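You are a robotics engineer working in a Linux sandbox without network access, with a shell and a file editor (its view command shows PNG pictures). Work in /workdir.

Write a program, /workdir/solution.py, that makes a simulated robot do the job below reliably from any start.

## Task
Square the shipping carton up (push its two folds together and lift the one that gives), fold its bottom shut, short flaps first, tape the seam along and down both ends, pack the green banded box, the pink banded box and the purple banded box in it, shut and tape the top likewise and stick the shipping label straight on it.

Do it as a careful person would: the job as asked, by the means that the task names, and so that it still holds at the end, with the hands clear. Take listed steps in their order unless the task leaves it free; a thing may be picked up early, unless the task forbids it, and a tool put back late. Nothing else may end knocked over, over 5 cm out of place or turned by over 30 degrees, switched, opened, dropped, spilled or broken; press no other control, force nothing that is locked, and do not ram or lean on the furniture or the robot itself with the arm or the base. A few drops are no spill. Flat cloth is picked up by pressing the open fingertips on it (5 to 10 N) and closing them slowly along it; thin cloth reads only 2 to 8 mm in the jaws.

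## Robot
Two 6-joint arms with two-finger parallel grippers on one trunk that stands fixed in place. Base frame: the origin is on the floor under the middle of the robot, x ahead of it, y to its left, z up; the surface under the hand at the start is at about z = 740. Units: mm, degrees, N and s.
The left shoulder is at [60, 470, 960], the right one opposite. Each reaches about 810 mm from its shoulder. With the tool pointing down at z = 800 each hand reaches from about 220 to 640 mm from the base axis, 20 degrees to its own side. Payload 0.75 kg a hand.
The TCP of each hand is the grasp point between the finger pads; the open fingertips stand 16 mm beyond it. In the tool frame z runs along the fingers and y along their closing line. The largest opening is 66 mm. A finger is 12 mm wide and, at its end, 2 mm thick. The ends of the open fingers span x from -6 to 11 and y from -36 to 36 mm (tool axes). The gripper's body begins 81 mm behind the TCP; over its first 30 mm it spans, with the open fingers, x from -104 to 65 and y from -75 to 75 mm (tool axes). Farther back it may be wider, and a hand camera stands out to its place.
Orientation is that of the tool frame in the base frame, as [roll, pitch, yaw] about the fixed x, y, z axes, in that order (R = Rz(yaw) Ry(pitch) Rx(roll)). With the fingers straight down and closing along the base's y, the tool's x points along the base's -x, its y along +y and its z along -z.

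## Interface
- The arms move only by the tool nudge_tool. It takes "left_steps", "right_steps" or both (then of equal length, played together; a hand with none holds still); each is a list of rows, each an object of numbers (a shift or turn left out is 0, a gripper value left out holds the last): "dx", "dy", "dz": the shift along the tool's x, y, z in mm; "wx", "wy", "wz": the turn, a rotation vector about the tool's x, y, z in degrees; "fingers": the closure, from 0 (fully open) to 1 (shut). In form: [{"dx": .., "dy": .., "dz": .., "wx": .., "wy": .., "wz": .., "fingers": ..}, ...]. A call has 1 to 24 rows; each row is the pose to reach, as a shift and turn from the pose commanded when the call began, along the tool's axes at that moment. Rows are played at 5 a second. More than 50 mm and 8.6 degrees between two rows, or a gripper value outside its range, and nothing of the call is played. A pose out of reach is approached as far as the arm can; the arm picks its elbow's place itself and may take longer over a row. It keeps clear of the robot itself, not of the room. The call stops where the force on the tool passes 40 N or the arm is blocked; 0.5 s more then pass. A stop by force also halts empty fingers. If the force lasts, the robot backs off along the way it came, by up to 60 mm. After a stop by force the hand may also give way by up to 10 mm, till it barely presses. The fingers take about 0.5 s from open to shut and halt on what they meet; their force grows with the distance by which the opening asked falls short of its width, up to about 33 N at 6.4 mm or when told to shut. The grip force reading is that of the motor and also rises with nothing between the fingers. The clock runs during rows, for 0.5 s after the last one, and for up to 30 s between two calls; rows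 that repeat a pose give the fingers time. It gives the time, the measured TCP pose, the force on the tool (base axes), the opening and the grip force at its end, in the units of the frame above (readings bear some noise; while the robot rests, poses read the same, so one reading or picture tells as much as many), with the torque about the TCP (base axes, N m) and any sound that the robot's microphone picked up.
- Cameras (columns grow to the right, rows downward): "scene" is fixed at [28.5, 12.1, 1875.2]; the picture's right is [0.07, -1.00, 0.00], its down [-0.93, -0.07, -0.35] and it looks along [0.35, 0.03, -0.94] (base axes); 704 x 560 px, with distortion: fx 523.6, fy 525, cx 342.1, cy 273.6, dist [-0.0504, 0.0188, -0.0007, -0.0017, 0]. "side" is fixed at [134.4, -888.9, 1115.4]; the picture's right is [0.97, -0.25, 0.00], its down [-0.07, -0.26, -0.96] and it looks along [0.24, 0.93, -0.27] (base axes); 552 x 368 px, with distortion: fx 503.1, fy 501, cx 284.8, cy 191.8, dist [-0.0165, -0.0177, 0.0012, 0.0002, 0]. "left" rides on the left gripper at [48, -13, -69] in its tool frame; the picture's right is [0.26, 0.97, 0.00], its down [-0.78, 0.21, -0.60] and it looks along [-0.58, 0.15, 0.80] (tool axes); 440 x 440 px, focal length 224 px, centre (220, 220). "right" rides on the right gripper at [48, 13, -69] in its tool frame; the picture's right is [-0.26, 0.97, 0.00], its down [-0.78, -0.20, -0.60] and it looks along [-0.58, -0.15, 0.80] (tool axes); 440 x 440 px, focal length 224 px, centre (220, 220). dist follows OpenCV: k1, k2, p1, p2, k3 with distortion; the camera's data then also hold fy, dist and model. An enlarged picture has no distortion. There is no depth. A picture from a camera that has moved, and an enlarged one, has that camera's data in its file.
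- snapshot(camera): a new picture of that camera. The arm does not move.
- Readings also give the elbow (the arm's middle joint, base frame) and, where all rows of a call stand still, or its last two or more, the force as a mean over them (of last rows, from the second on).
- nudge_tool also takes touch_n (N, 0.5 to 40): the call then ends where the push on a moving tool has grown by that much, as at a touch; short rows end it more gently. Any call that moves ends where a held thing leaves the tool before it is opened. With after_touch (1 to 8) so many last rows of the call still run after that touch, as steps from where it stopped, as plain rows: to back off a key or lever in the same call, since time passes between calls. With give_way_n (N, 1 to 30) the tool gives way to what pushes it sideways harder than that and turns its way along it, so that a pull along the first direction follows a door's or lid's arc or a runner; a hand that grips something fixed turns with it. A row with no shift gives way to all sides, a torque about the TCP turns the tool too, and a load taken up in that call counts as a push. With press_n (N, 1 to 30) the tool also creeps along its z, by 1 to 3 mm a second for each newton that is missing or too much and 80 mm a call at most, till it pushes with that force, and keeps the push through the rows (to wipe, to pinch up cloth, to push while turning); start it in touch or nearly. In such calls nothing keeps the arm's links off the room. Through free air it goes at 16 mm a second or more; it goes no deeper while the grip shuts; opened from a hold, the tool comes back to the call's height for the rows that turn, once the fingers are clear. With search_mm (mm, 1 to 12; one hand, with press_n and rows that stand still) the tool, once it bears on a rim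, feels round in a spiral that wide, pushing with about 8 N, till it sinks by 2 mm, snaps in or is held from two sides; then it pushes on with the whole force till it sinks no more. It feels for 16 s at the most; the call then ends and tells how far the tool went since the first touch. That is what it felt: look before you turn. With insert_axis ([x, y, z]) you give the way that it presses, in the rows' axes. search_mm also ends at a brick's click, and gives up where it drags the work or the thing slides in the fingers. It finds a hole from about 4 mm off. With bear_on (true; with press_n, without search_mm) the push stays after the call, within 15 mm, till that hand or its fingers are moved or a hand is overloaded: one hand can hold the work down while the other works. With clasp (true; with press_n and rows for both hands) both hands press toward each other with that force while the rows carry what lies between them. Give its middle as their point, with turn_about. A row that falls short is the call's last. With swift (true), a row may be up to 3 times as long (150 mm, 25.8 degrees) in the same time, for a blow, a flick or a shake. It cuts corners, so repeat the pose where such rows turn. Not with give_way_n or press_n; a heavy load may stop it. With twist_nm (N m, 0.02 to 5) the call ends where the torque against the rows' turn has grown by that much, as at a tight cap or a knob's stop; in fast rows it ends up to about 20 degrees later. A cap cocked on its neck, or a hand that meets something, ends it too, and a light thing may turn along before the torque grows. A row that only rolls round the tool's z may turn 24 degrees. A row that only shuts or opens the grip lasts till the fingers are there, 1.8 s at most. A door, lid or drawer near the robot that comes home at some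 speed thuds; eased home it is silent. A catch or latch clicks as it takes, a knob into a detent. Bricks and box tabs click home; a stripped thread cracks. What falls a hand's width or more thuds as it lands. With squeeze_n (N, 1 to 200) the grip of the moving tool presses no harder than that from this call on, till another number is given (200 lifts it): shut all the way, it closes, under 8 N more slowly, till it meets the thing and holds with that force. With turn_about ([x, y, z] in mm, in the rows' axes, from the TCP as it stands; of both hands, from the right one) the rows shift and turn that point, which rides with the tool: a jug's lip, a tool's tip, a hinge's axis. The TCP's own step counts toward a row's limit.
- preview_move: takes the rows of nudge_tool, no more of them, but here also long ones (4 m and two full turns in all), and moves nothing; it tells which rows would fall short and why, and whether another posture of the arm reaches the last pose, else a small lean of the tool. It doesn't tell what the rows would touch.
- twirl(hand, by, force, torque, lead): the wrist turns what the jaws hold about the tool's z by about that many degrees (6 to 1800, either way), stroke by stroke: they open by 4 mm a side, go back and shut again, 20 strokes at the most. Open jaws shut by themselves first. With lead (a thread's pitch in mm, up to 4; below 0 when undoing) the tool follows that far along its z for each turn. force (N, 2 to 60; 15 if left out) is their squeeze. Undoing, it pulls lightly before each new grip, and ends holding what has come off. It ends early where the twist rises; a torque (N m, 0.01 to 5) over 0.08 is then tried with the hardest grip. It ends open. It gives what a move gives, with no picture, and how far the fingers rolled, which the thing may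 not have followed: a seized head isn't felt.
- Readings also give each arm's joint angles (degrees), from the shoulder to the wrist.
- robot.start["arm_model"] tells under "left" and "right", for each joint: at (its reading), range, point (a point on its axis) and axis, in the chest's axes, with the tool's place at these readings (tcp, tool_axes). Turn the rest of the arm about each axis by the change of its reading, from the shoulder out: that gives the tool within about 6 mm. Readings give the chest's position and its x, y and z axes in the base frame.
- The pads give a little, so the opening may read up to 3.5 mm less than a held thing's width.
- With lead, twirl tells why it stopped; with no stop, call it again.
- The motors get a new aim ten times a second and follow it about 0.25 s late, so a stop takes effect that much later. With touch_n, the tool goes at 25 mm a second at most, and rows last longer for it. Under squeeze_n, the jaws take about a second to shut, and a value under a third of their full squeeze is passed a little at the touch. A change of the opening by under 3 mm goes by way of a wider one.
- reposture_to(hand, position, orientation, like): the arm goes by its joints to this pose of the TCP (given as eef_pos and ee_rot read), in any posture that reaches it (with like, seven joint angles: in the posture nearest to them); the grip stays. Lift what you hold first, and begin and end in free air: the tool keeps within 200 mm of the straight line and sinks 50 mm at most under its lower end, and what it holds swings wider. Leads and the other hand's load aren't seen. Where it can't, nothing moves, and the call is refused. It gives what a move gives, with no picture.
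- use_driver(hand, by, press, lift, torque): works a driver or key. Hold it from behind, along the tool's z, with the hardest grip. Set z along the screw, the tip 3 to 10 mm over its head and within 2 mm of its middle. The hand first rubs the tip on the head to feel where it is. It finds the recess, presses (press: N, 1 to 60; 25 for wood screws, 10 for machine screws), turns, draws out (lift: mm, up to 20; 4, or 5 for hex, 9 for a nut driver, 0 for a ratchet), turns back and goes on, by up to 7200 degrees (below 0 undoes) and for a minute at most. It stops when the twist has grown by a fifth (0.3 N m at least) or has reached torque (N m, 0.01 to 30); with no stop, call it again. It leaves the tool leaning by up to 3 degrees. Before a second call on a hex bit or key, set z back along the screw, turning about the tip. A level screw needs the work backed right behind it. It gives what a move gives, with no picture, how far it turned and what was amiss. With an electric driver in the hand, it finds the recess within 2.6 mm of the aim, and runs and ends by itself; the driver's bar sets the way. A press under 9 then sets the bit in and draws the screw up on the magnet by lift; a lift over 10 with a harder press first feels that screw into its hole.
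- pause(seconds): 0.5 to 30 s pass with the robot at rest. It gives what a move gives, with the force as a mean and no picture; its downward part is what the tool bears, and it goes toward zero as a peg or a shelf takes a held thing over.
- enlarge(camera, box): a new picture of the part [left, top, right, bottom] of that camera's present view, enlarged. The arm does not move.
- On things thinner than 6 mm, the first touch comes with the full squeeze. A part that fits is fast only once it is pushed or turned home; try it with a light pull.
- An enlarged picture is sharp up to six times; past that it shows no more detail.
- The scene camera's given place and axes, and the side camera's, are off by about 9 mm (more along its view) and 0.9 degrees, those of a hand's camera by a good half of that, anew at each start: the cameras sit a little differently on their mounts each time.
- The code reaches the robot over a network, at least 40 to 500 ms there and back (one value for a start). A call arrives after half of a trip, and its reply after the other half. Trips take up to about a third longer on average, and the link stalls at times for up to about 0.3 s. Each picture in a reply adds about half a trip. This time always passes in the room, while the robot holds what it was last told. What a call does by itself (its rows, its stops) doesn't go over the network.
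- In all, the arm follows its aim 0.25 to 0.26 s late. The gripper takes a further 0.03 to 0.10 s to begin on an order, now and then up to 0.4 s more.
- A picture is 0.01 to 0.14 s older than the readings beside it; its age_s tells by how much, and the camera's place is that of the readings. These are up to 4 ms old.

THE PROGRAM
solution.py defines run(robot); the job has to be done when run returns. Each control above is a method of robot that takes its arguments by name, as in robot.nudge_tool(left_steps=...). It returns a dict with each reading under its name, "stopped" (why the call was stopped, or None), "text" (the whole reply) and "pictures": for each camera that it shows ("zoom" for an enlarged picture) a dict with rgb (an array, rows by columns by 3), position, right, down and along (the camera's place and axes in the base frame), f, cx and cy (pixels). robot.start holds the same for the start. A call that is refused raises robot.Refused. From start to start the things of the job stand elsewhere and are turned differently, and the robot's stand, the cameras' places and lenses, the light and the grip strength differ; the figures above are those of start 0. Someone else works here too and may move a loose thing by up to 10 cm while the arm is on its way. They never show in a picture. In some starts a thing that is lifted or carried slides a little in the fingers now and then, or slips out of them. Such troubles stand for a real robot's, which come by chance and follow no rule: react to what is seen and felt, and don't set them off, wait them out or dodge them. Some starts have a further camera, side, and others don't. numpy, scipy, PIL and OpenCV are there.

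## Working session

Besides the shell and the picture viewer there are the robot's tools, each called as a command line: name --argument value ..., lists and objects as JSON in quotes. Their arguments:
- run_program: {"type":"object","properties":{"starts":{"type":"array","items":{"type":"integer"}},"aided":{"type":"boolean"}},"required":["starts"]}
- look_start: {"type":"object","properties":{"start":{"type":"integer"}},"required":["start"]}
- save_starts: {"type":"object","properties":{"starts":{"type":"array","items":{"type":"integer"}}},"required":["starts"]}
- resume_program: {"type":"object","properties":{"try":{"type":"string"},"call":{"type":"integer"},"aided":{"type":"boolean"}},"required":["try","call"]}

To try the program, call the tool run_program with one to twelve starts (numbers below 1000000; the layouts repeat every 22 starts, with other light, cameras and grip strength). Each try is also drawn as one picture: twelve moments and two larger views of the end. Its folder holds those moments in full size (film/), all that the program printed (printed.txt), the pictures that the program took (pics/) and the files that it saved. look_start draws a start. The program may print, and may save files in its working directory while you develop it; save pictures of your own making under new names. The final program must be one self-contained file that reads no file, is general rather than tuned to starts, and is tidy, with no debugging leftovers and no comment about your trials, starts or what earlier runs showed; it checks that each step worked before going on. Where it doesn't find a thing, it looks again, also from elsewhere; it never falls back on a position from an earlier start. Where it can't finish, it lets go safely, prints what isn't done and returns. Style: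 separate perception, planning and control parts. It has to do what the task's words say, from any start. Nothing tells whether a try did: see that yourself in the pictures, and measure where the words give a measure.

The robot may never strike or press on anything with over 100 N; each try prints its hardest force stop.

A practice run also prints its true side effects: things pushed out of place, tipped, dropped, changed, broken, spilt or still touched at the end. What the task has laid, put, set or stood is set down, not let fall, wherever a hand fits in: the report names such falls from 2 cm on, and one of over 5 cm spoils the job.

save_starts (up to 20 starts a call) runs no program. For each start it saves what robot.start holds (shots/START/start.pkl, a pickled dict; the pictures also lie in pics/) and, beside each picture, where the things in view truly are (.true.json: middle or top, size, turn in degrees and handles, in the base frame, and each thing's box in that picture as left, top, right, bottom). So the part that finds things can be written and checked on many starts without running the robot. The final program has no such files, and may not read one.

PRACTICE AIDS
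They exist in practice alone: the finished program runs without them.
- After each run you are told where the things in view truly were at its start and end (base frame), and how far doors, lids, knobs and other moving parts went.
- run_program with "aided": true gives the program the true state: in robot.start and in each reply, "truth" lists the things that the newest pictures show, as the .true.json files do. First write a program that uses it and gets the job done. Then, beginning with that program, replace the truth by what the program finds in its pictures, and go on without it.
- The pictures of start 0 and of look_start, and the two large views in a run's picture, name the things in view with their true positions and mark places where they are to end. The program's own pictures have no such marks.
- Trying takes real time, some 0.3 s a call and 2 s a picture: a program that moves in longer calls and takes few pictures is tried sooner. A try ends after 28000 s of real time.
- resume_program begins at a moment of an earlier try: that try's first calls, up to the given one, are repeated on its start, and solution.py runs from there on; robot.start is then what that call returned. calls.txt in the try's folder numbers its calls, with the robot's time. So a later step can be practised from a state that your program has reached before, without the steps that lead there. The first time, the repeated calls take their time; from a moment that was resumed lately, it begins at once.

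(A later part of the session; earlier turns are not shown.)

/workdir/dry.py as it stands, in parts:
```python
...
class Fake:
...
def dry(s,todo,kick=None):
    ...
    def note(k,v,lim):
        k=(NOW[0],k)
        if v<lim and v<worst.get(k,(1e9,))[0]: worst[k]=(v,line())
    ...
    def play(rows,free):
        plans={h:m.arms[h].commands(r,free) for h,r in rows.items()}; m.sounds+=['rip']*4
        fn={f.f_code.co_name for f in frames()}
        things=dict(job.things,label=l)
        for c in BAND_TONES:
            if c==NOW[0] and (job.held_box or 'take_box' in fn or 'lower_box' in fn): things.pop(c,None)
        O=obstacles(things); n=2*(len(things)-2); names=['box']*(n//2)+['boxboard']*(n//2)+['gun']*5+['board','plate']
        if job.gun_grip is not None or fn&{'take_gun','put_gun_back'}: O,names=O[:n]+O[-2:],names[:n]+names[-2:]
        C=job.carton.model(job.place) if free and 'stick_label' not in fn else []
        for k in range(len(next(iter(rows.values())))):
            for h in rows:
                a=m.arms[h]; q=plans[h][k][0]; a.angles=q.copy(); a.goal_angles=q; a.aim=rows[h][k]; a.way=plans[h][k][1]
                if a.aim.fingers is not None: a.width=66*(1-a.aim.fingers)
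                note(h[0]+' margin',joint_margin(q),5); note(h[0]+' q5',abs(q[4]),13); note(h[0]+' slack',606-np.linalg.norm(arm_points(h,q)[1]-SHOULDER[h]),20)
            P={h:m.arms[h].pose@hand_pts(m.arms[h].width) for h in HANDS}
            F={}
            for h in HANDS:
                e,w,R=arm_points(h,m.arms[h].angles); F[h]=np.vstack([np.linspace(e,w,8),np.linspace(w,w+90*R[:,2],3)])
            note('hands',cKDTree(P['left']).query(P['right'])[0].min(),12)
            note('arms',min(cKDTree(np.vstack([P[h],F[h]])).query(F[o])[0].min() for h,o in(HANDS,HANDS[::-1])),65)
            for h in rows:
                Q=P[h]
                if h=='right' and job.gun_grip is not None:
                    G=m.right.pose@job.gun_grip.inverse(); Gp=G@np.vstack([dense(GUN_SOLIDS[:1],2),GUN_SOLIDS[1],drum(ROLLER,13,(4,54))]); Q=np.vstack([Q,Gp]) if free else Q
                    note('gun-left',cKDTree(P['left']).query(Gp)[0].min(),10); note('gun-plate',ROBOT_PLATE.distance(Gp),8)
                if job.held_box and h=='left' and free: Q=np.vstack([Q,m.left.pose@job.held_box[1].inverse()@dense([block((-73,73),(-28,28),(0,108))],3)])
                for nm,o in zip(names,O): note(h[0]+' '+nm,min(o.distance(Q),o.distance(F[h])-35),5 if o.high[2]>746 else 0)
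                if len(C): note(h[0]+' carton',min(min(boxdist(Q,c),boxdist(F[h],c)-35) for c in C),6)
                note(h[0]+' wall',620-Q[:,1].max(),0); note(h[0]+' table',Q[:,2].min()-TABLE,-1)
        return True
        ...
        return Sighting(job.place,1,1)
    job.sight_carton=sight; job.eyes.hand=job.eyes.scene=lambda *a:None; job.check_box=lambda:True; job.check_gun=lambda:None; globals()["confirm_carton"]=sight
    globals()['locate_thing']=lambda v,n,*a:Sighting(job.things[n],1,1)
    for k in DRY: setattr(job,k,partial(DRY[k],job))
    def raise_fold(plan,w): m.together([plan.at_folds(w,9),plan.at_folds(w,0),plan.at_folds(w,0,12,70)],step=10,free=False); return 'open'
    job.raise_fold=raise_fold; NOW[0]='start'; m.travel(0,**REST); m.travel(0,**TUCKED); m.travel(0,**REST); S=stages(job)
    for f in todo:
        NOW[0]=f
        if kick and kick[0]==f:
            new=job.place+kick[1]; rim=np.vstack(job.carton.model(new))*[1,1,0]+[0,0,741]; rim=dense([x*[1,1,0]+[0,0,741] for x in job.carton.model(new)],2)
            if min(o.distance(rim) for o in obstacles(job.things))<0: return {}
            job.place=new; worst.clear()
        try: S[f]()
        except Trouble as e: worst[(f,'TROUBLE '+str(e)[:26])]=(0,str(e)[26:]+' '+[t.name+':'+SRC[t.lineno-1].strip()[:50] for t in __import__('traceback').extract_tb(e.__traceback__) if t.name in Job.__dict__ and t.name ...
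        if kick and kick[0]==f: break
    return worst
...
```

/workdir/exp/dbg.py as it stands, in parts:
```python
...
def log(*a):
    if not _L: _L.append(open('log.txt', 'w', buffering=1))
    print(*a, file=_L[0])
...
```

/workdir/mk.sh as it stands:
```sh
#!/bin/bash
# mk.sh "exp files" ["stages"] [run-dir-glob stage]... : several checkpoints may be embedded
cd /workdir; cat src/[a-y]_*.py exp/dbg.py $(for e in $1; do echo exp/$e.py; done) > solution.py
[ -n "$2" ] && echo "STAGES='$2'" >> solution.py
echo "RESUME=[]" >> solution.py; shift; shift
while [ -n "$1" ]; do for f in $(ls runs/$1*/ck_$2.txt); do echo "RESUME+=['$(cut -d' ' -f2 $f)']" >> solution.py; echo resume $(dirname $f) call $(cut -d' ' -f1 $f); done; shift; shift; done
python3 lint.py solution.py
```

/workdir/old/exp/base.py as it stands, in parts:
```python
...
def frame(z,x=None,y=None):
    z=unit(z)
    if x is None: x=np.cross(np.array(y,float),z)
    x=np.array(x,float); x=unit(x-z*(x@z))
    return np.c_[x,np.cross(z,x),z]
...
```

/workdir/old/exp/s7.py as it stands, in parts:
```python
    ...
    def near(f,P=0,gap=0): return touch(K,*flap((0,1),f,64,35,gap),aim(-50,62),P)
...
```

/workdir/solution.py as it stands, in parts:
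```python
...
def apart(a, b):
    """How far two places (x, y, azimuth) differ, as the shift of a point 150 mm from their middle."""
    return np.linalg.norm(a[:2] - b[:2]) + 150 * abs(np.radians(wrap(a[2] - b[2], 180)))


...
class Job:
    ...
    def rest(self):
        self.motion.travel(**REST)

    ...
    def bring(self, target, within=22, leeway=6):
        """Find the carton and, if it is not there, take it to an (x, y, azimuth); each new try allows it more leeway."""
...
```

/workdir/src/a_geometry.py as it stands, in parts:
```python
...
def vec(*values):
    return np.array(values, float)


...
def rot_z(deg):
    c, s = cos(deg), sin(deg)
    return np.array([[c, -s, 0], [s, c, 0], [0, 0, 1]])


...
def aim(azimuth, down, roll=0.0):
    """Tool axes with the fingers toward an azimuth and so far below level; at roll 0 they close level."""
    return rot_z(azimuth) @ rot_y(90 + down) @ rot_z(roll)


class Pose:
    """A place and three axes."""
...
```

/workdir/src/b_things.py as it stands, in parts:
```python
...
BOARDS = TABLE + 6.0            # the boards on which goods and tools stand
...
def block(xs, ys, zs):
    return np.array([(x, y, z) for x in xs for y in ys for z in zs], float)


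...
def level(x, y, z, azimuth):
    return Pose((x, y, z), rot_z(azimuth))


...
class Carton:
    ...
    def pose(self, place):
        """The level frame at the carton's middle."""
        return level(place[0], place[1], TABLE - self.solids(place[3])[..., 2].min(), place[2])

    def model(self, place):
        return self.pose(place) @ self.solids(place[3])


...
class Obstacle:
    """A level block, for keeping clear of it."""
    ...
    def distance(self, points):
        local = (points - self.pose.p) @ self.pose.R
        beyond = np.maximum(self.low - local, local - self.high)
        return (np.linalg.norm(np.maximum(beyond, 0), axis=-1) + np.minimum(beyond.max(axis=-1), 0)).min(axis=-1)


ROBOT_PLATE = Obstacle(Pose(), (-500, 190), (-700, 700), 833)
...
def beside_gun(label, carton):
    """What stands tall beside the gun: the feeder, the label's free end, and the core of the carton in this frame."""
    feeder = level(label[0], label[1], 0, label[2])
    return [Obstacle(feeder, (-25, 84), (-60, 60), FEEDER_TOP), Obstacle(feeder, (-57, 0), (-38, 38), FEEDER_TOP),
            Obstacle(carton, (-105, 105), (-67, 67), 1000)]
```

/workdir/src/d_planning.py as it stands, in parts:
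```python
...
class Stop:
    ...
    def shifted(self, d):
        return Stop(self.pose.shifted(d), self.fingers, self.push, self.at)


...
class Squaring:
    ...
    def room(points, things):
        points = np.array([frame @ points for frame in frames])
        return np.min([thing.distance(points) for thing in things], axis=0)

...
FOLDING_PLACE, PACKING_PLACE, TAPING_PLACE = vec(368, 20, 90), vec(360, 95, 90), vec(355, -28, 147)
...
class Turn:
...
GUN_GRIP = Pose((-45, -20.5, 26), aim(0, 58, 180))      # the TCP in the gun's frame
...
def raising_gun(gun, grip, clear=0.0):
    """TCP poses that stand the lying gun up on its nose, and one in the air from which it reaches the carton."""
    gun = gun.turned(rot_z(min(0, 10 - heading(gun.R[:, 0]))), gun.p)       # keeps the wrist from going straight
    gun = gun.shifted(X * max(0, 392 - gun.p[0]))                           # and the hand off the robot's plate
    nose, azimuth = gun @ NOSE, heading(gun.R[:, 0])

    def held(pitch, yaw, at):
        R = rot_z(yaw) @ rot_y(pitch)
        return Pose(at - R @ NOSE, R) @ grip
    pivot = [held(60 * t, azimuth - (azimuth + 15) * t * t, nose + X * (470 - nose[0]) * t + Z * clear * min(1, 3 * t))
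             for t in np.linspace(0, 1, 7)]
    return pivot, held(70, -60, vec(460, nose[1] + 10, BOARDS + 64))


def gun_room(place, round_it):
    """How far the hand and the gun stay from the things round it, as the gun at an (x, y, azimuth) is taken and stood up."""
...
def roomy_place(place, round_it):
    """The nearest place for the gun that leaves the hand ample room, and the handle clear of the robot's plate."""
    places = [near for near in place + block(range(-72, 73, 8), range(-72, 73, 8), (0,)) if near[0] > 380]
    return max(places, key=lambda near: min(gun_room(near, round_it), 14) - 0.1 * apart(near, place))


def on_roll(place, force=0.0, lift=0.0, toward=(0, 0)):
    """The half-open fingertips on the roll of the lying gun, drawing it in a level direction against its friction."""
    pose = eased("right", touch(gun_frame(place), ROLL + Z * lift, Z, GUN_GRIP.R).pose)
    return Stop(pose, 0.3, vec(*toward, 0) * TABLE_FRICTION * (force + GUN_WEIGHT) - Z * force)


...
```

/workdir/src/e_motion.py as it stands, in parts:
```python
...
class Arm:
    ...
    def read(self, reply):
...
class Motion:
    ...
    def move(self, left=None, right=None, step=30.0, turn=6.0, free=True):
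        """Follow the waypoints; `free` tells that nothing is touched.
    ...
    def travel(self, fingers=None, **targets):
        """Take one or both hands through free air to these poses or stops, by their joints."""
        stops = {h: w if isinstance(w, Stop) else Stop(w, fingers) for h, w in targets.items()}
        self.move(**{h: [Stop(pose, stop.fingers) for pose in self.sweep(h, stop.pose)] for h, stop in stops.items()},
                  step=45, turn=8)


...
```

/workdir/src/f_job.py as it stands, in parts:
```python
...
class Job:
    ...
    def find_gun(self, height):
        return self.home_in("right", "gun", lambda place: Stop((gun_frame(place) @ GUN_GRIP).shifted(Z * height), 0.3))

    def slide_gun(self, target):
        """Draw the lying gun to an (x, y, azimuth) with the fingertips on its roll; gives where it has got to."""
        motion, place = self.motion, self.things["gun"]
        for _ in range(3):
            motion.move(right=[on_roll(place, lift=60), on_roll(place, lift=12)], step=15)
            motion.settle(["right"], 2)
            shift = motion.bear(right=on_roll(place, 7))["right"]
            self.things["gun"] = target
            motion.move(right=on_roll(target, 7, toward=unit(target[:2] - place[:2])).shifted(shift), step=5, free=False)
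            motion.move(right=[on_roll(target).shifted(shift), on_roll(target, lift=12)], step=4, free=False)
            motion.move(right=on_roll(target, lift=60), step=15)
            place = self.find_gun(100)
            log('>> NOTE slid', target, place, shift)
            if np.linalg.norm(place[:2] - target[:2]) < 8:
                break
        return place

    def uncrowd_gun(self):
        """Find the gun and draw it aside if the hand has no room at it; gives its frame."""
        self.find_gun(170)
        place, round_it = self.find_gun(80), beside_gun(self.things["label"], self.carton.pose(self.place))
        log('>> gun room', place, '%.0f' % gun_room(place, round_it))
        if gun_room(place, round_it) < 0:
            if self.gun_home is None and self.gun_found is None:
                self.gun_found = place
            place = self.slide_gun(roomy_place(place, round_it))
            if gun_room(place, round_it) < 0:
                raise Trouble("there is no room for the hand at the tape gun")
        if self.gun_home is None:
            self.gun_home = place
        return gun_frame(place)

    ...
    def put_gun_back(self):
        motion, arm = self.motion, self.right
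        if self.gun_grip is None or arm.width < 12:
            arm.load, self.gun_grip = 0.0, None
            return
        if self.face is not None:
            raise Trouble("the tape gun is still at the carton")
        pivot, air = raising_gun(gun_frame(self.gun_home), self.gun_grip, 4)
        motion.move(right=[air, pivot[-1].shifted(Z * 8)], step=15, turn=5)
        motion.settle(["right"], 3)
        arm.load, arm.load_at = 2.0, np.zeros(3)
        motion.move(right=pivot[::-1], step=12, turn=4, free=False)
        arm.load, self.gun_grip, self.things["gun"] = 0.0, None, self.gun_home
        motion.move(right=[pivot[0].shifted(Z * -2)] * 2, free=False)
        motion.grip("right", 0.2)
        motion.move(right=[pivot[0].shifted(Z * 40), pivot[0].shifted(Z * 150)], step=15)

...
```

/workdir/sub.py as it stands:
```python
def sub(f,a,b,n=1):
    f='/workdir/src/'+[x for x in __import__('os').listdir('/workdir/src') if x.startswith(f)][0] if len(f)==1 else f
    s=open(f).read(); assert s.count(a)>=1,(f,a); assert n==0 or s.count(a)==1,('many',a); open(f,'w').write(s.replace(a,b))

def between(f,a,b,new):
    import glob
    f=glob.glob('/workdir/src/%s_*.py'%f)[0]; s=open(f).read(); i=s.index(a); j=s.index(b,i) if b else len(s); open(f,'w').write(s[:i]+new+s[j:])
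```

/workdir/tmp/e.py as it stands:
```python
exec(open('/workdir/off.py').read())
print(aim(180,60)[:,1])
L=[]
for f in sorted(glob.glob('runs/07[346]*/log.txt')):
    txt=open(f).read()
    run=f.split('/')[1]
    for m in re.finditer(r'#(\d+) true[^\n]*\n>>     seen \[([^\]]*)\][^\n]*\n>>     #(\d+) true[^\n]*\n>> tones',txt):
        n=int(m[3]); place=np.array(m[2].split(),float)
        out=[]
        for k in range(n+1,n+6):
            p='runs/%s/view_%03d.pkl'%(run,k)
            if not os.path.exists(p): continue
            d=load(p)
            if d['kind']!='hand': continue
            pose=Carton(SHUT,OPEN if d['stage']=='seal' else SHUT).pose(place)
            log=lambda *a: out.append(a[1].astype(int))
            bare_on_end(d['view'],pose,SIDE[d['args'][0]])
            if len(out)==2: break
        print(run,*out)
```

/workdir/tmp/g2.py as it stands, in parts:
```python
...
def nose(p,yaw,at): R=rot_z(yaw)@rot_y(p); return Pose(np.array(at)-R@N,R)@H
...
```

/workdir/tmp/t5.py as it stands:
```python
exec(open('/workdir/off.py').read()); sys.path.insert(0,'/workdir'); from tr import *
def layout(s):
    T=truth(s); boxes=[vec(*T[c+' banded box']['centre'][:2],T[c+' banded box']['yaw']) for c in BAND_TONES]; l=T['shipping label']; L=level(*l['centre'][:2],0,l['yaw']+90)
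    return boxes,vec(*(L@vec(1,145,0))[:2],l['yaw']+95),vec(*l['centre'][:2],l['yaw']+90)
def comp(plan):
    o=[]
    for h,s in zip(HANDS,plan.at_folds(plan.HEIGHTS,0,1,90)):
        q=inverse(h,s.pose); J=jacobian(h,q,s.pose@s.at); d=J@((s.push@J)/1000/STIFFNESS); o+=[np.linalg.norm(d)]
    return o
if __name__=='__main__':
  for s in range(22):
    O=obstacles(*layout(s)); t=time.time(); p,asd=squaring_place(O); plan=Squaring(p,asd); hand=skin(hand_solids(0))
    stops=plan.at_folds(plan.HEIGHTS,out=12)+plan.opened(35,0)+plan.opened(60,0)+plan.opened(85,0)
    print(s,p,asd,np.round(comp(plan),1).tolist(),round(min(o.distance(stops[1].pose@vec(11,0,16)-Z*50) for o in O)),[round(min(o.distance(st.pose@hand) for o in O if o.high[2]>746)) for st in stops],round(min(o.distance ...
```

```bash
cd /workdir && cat > tmp/e91.py <<'P'
from sub import sub
sub('d','''ROLL + Z * lift, Z, GUN_GRIP.R).pose)''','''ROLL + Z * lift, Z, aim(90, 62)).pose)      # leaning off the carton''')
sub('f','''            motion.move(right=[on_roll(place, lift=60), on_roll(place, lift=12)], step=15)
''','''            motion.travel(right=on_roll(place, lift=90))
            motion.move(right=on_roll(place, lift=12), step=15)
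''')
sub('f','''            motion.move(right=on_roll(target, lift=60), step=15)
            place = self.find_gun(100)
''','''            motion.move(right=on_roll(target, lift=90), step=15)
            place = self.find_gun(80)
''')
s=open('dry.py').read()
s=s.replace("""        C=job.carton.model(job.place) if free""","""        if 'seal' in NOW[0]: O,names=O+beside_gun(l,Pose())[:2],names+['feeder','labelend']
        if 'slide_gun' in fn and not free: O,names=[o for o,k in zip(O,names) if k!='gun'],[k for k in names if k!='gun']
        C=job.carton.model(job.place) if (free or 'slide_gun' in fn)""")
s=s.replace("""        if kick and kick[0]==f:
            new=""","""        if os.environ.get('GUN') and f=='seal': job.things['gun']=g+np.r_[rot_z(l[2])[:2,:2]@vec(*map(float,os.environ['GUN'].split())),0]; worst.clear()
        if kick and kick[0]==f:
            new=""")
open('dry.py','w').write(s)
P
PYTHONPATH=. python3 tmp/e91.py; echo nominal; python3 dry.py | grep "^seal\|TROUBLE" | cut -c1-170; echo moved; GUN="45 -41" N=4 python3 dry.py | grep "^seal\|TROUBLE" | cut -c1-170; echo moved2; GUN="20 50" N=4 python3 dry.py 0 1 3 6 10 16 20 | grep "^seal\|TROUBLE" | cut -c1-170
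```

```text
nominal
seal r carton n22 1@0 1@1 1@2 1@3 | tape: motion.move(right=lid.roller(-104, 12), step=4, turn=4)
seal r feeder n21 -9@20 -5@2 -4@4 -4@21 | take_gun: motion.move(right=air, step=15, turn=5)
seal r plate n5 1@5 1@10 3@8 3@20 | put_gun_back: motion.move(right=[pivot[0].shifted(Z * -2)] * 2, free=False
seal r q5 n3 8@20 10@10 12@1 | take_gun: motion.move(right=(gun @ GUN_GRIP).shifted(Z * 50))
seal2 gun-plate n22 7@0 7@1 7@2 7@3 | leave_seam: self.roll(off, swung(rolling(pose, grip, x, 120, np.interp(x
seal2 l q5 n22 13@0 13@1 13@2 13@3 | carry: motion.together([carrying(frame, force, lift=lift) for frame
seal2 r carton n22 1@0 1@1 1@2 1@3 | tape: motion.move(right=lid.roller(-104, 12), step=4, turn=4)
seal2 r feeder n21 -9@20 -5@2 -4@4 -4@21 | take_gun: motion.move(right=air, step=15, turn=5)
seal2 r plate n5 1@5 1@10 3@8 3@20 | put_gun_back: motion.move(right=[pivot[0].shifted(Z * -2)] * 2, free=False
seal2 r q5 n3 8@20 10@10 12@1 | take_gun: motion.move(right=(gun @ GUN_GRIP).shifted(Z * 50))
moved
seal r carton n22 1@0 1@1 1@2 1@3 | tape: motion.move(right=lid.roller(-104, 12), step=4, turn=4)
seal r feeder n15 -5@2 -3@7 -2@3 0@4 | take_gun: motion.move(right=air, step=15, turn=5)
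seal r margin n1 1@20 | find_gun: return self.home_in("right", "gun", lambda place: Stop((gun_
seal r q5 n5 7@10 7@20 12@1 13@11 | find_gun: return self.home_in("right", "gun", lambda place: Stop((gun_
moved2
seal r carton n7 -1@6 -1@10 -1@16 1@0 | find_gun: return self.home_in("right", "gun", lambda place: Stop((gun_
seal r plate n1 1@10 | put_gun_back: motion.move(right=[pivot[0].shifted(Z * -2)] * 2, free=False
seal r q5 n2 9@20 11@10 | take_gun: motion.move(right=(gun @ GUN_GRIP).shifted(Z * 50))
```

```bash
cd /workdir && sed -i 's/vec(460, nose\[1\] + 10, BOARDS + 64))/vec(460, nose[1] + 10, BOARDS + 90))/' src/d_planning.py && echo nominal; N=4 python3 dry.py | grep "^seal\|TROUBLE" | cut -c1-170; for g in "45 -41" "80 0" "-40 -30" "-30 30" "60 60" "90 -30"; do echo "== $g"; GUN="$g" N=4 python3 dry.py 1 3 10 17 20 6 | grep "^seal\|TROUBLE" | grep -v "carton n. 1@" | cut -c1-190; done
```

```text
nominal
seal r carton n22 1@0 1@1 1@2 1@3 | tape: motion.move(right=lid.roller(-104, 12), step=4, turn=4)
seal r feeder n14 -6@20 -2@4 -2@21 -1@12 | take_gun: motion.move(right=air, step=15, turn=5)
seal r plate n5 1@5 1@10 3@8 3@20 | put_gun_back: motion.move(right=[pivot[0].shifted(Z * -2)] * 2, free=False
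seal r q5 n3 8@20 10@10 12@1 | take_gun: motion.move(right=(gun @ GUN_GRIP).shifted(Z * 50))
== 45 -41
seal r feeder n1 3@20 | take_gun: motion.move(right=air, step=15, turn=5)
seal r margin n1 1@20 | find_gun: return self.home_in("right", "gun", lambda place: Stop((gun_
seal r q5 n4 7@10 7@20 12@1 13@17 | find_gun: return self.home_in("right", "gun", lambda place: Stop((gun_
== 80 0
seal r feeder n1 3@20 | take_gun: motion.move(right=air, step=15, turn=5)
seal r q5 n2 7@20 9@10 | take_gun: motion.move(right=(gun @ GUN_GRIP).shifted(Z * 50))
== -40 -30
seal r feeder n4 -1@17 1@20 2@1 2@6 | take_gun: motion.move(right=air, step=15, turn=5)
seal r labelend n1 1@17 | put_gun_back: motion.move(right=[pivot[0].shifted(Z * 40), pivot[0].shifte
seal r plate n4 -16@17 -1@3 1@10 1@20 | take_gun: motion.move(right=gun @ GUN_GRIP, step=10)
seal r q5 n3 7@20 9@10 11@17 | find_gun: return self.home_in("right", "gun", lambda place: Stop((gun_
== -30 30
seal r plate n4 -24@10 -15@20 -12@17 0@3 | take_gun: motion.move(right=gun @ GUN_GRIP, step=10)
seal r q5 n1 13@20 | take_gun: motion.move(right=(gun @ GUN_GRIP).shifted(Z * 50))
== 60 60
seal r carton n6 -2@3 -2@6 -1@17 0@10 | find_gun: return self.home_in("right", "gun", lambda place: Stop((gun_
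seal r q5 n2 8@20 10@10 | take_gun: motion.move(right=gun @ GUN_GRIP, step=10)
== 90 -30
seal r feeder n1 0@20 | take_gun: motion.move(right=air, step=15, turn=5)
seal r margin n1 3@20 | find_gun: return self.home_in("right", "gun", lambda place: Stop((gun_
seal r q5 n2 7@20 10@10 | take_gun: motion.move(right=(gun @ GUN_GRIP).shifted(Z * 50))
```

```bash
cd /workdir && cat > tmp/e92.py <<'P'
from sub import sub
sub('d','''    return pivot, held(70, -60, vec(460, nose[1] + 10, BOARDS + 90))''','''    return pivot, [held(64, -28, vec(467, nose[1] + 6, BOARDS + 50)), held(70, -60, vec(460, nose[1] + 10, BOARDS + 80))]''')
sub('d','''and one in the air from which it reaches the carton."""''','''and those that lift it past the feeder."""''')
sub('f','''right=[air, pivot[-1].shifted(Z * 8)]''','''right=air[::-1] + [pivot[-1].shifted(Z * 8)]''')
sub('b','''    """What stands tall beside the gun: the feeder, the label's free end, and the core of the carton in this frame."""''',
'''    """What stands tall beside the gun: the feeder, the label's free end, and the cores of the carton and the plate."""''')
sub('b','''            Obstacle(carton, (-105, 105), (-67, 67), 1000)]''','''            Obstacle(level(carton[0], carton[1], 0, carton[2]), (-105, 105), (-67, 67), 1000),
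            Obstacle(Pose(), (-500, 184), (-700, 700), 827)]''')
sub('f','''beside_gun(self.things["label"], self.carton.pose(self.place))''','''beside_gun(self.things["label"], self.place)''')
sub('d','''    """The nearest place for the gun that leaves the hand ample room, and the handle clear of the robot's plate."""
    places = [near for near in place + block(range(-72, 73, 8), range(-72, 73, 8), (0,)) if near[0] > 380]
''','''    """The nearest place for the gun that leaves the hand ample room."""
    places = place + block(range(-72, 73, 8), range(-72, 73, 8), (0,))
''')
s=open('dry.py').read().replace('beside_gun(l,Pose())','beside_gun(l,l)').replace("note('gun-plate',ROBOT_PLATE.distance(Gp),8)","note('gun-plate',ROBOT_PLATE.distance(Gp),8); note('gun-feeder',beside_gun(l,l)[0].distance(Gp),12)"); open('dry.py','w').write(s)
P
PYTHONPATH=. python3 tmp/e92.py; python3 - <<'P'
exec(open('/workdir/tmp/t5.py').read().split("if __name__")[0])
print([round(gun_room(layout(s)[1],beside_gun(layout(s)[2],TAPING_PLACE))) for s in range(22)])
P
echo nominal; N=4 python3 dry.py | grep "^seal\|TROUBLE" | cut -c1-170; for g in "45 -41" "-40 -30" "-30 30" ; do echo "== $g"; GUN="$g" N=4 python3 dry.py 1 3 10 17 20 6 | grep "^seal\|TROUBLE" | grep -v "carton n. 1@" | cut -c1-190; done
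```

```text
[15, 17, 17, 17, 16, 10, 17, 17, 15, 17, 9, 17, 17, 16, 17, 17, 17, 17, 17, 17, 13, 17]
nominal
seal gun-feeder n12 4@20 9@2 9@4 9@21 | take_gun: motion.move(right=air, step=15, turn=5)
seal r carton n22 1@0 1@1 1@2 1@3 | tape: motion.move(right=lid.roller(-104, 12), step=4, turn=4)
seal r feeder n1 4@20 | take_gun: motion.move(right=air, step=15, turn=5)
seal r plate n5 1@5 1@10 3@8 3@20 | put_gun_back: motion.move(right=[pivot[0].shifted(Z * -2)] * 2, free=False
seal r q5 n3 8@20 10@10 12@1 | take_gun: motion.move(right=(gun @ GUN_GRIP).shifted(Z * 50))
== 45 -41
seal gun-feeder n2 11@20 12@3 | take_gun: motion.move(right=air, step=15, turn=5)
seal r margin n1 1@20 | find_gun: return self.home_in("right", "gun", lambda place: Stop((gun_
seal r q5 n4 7@10 7@20 12@1 13@17 | find_gun: return self.home_in("right", "gun", lambda place: Stop((gun_
== -40 -30
seal gun-feeder n5 8@17 10@20 12@1 12@3 | take_gun: motion.move(right=air, step=15, turn=5)
seal r plate n1 3@17 | put_gun_back: motion.move(right=[pivot[0].shifted(Z * -2)] * 2, free=False
seal r q5 n3 7@20 9@10 12@17 | find_gun: return self.home_in("right", "gun", lambda place: Stop((gun_
== -30 30
seal r plate n1 0@3 | take_gun: motion.move(right=gun @ GUN_GRIP, step=10)
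seal r q5 n2 10@10 10@20 | take_gun: motion.move(right=gun @ GUN_GRIP, step=10)
```

```bash
cd /workdir && cat > exp/g5.py <<'P'
CASES={(406,-404,2):(45,-36),(412,-404,13):(-25,10),(448,-399,0):(15,45),(433,-405,14):(45,-34),(513,-417,0):(0,-32),(454,-413,-2):(70,-26),(397,-402,-7):None}
def g5(job):
    l=job.things['label']; d=CASES[min(CASES,key=lambda k:apart(vec(*k),l))]
    if d is None: return
    job.bring(TAPING_PLACE,13,17); job.find_gun(170); g=job.find_gun(80)
    log('>> NOTE displace',g,d)
    job.slide_gun(g+np.r_[rot_z(l[2])[:2,:2]@vec(*d),0]); job.rest()
    log('>> NOTE displaced')
P
./mk.sh g5 "calibrate stock square stand bottom g5 seal"
```

```text
(no output)
```

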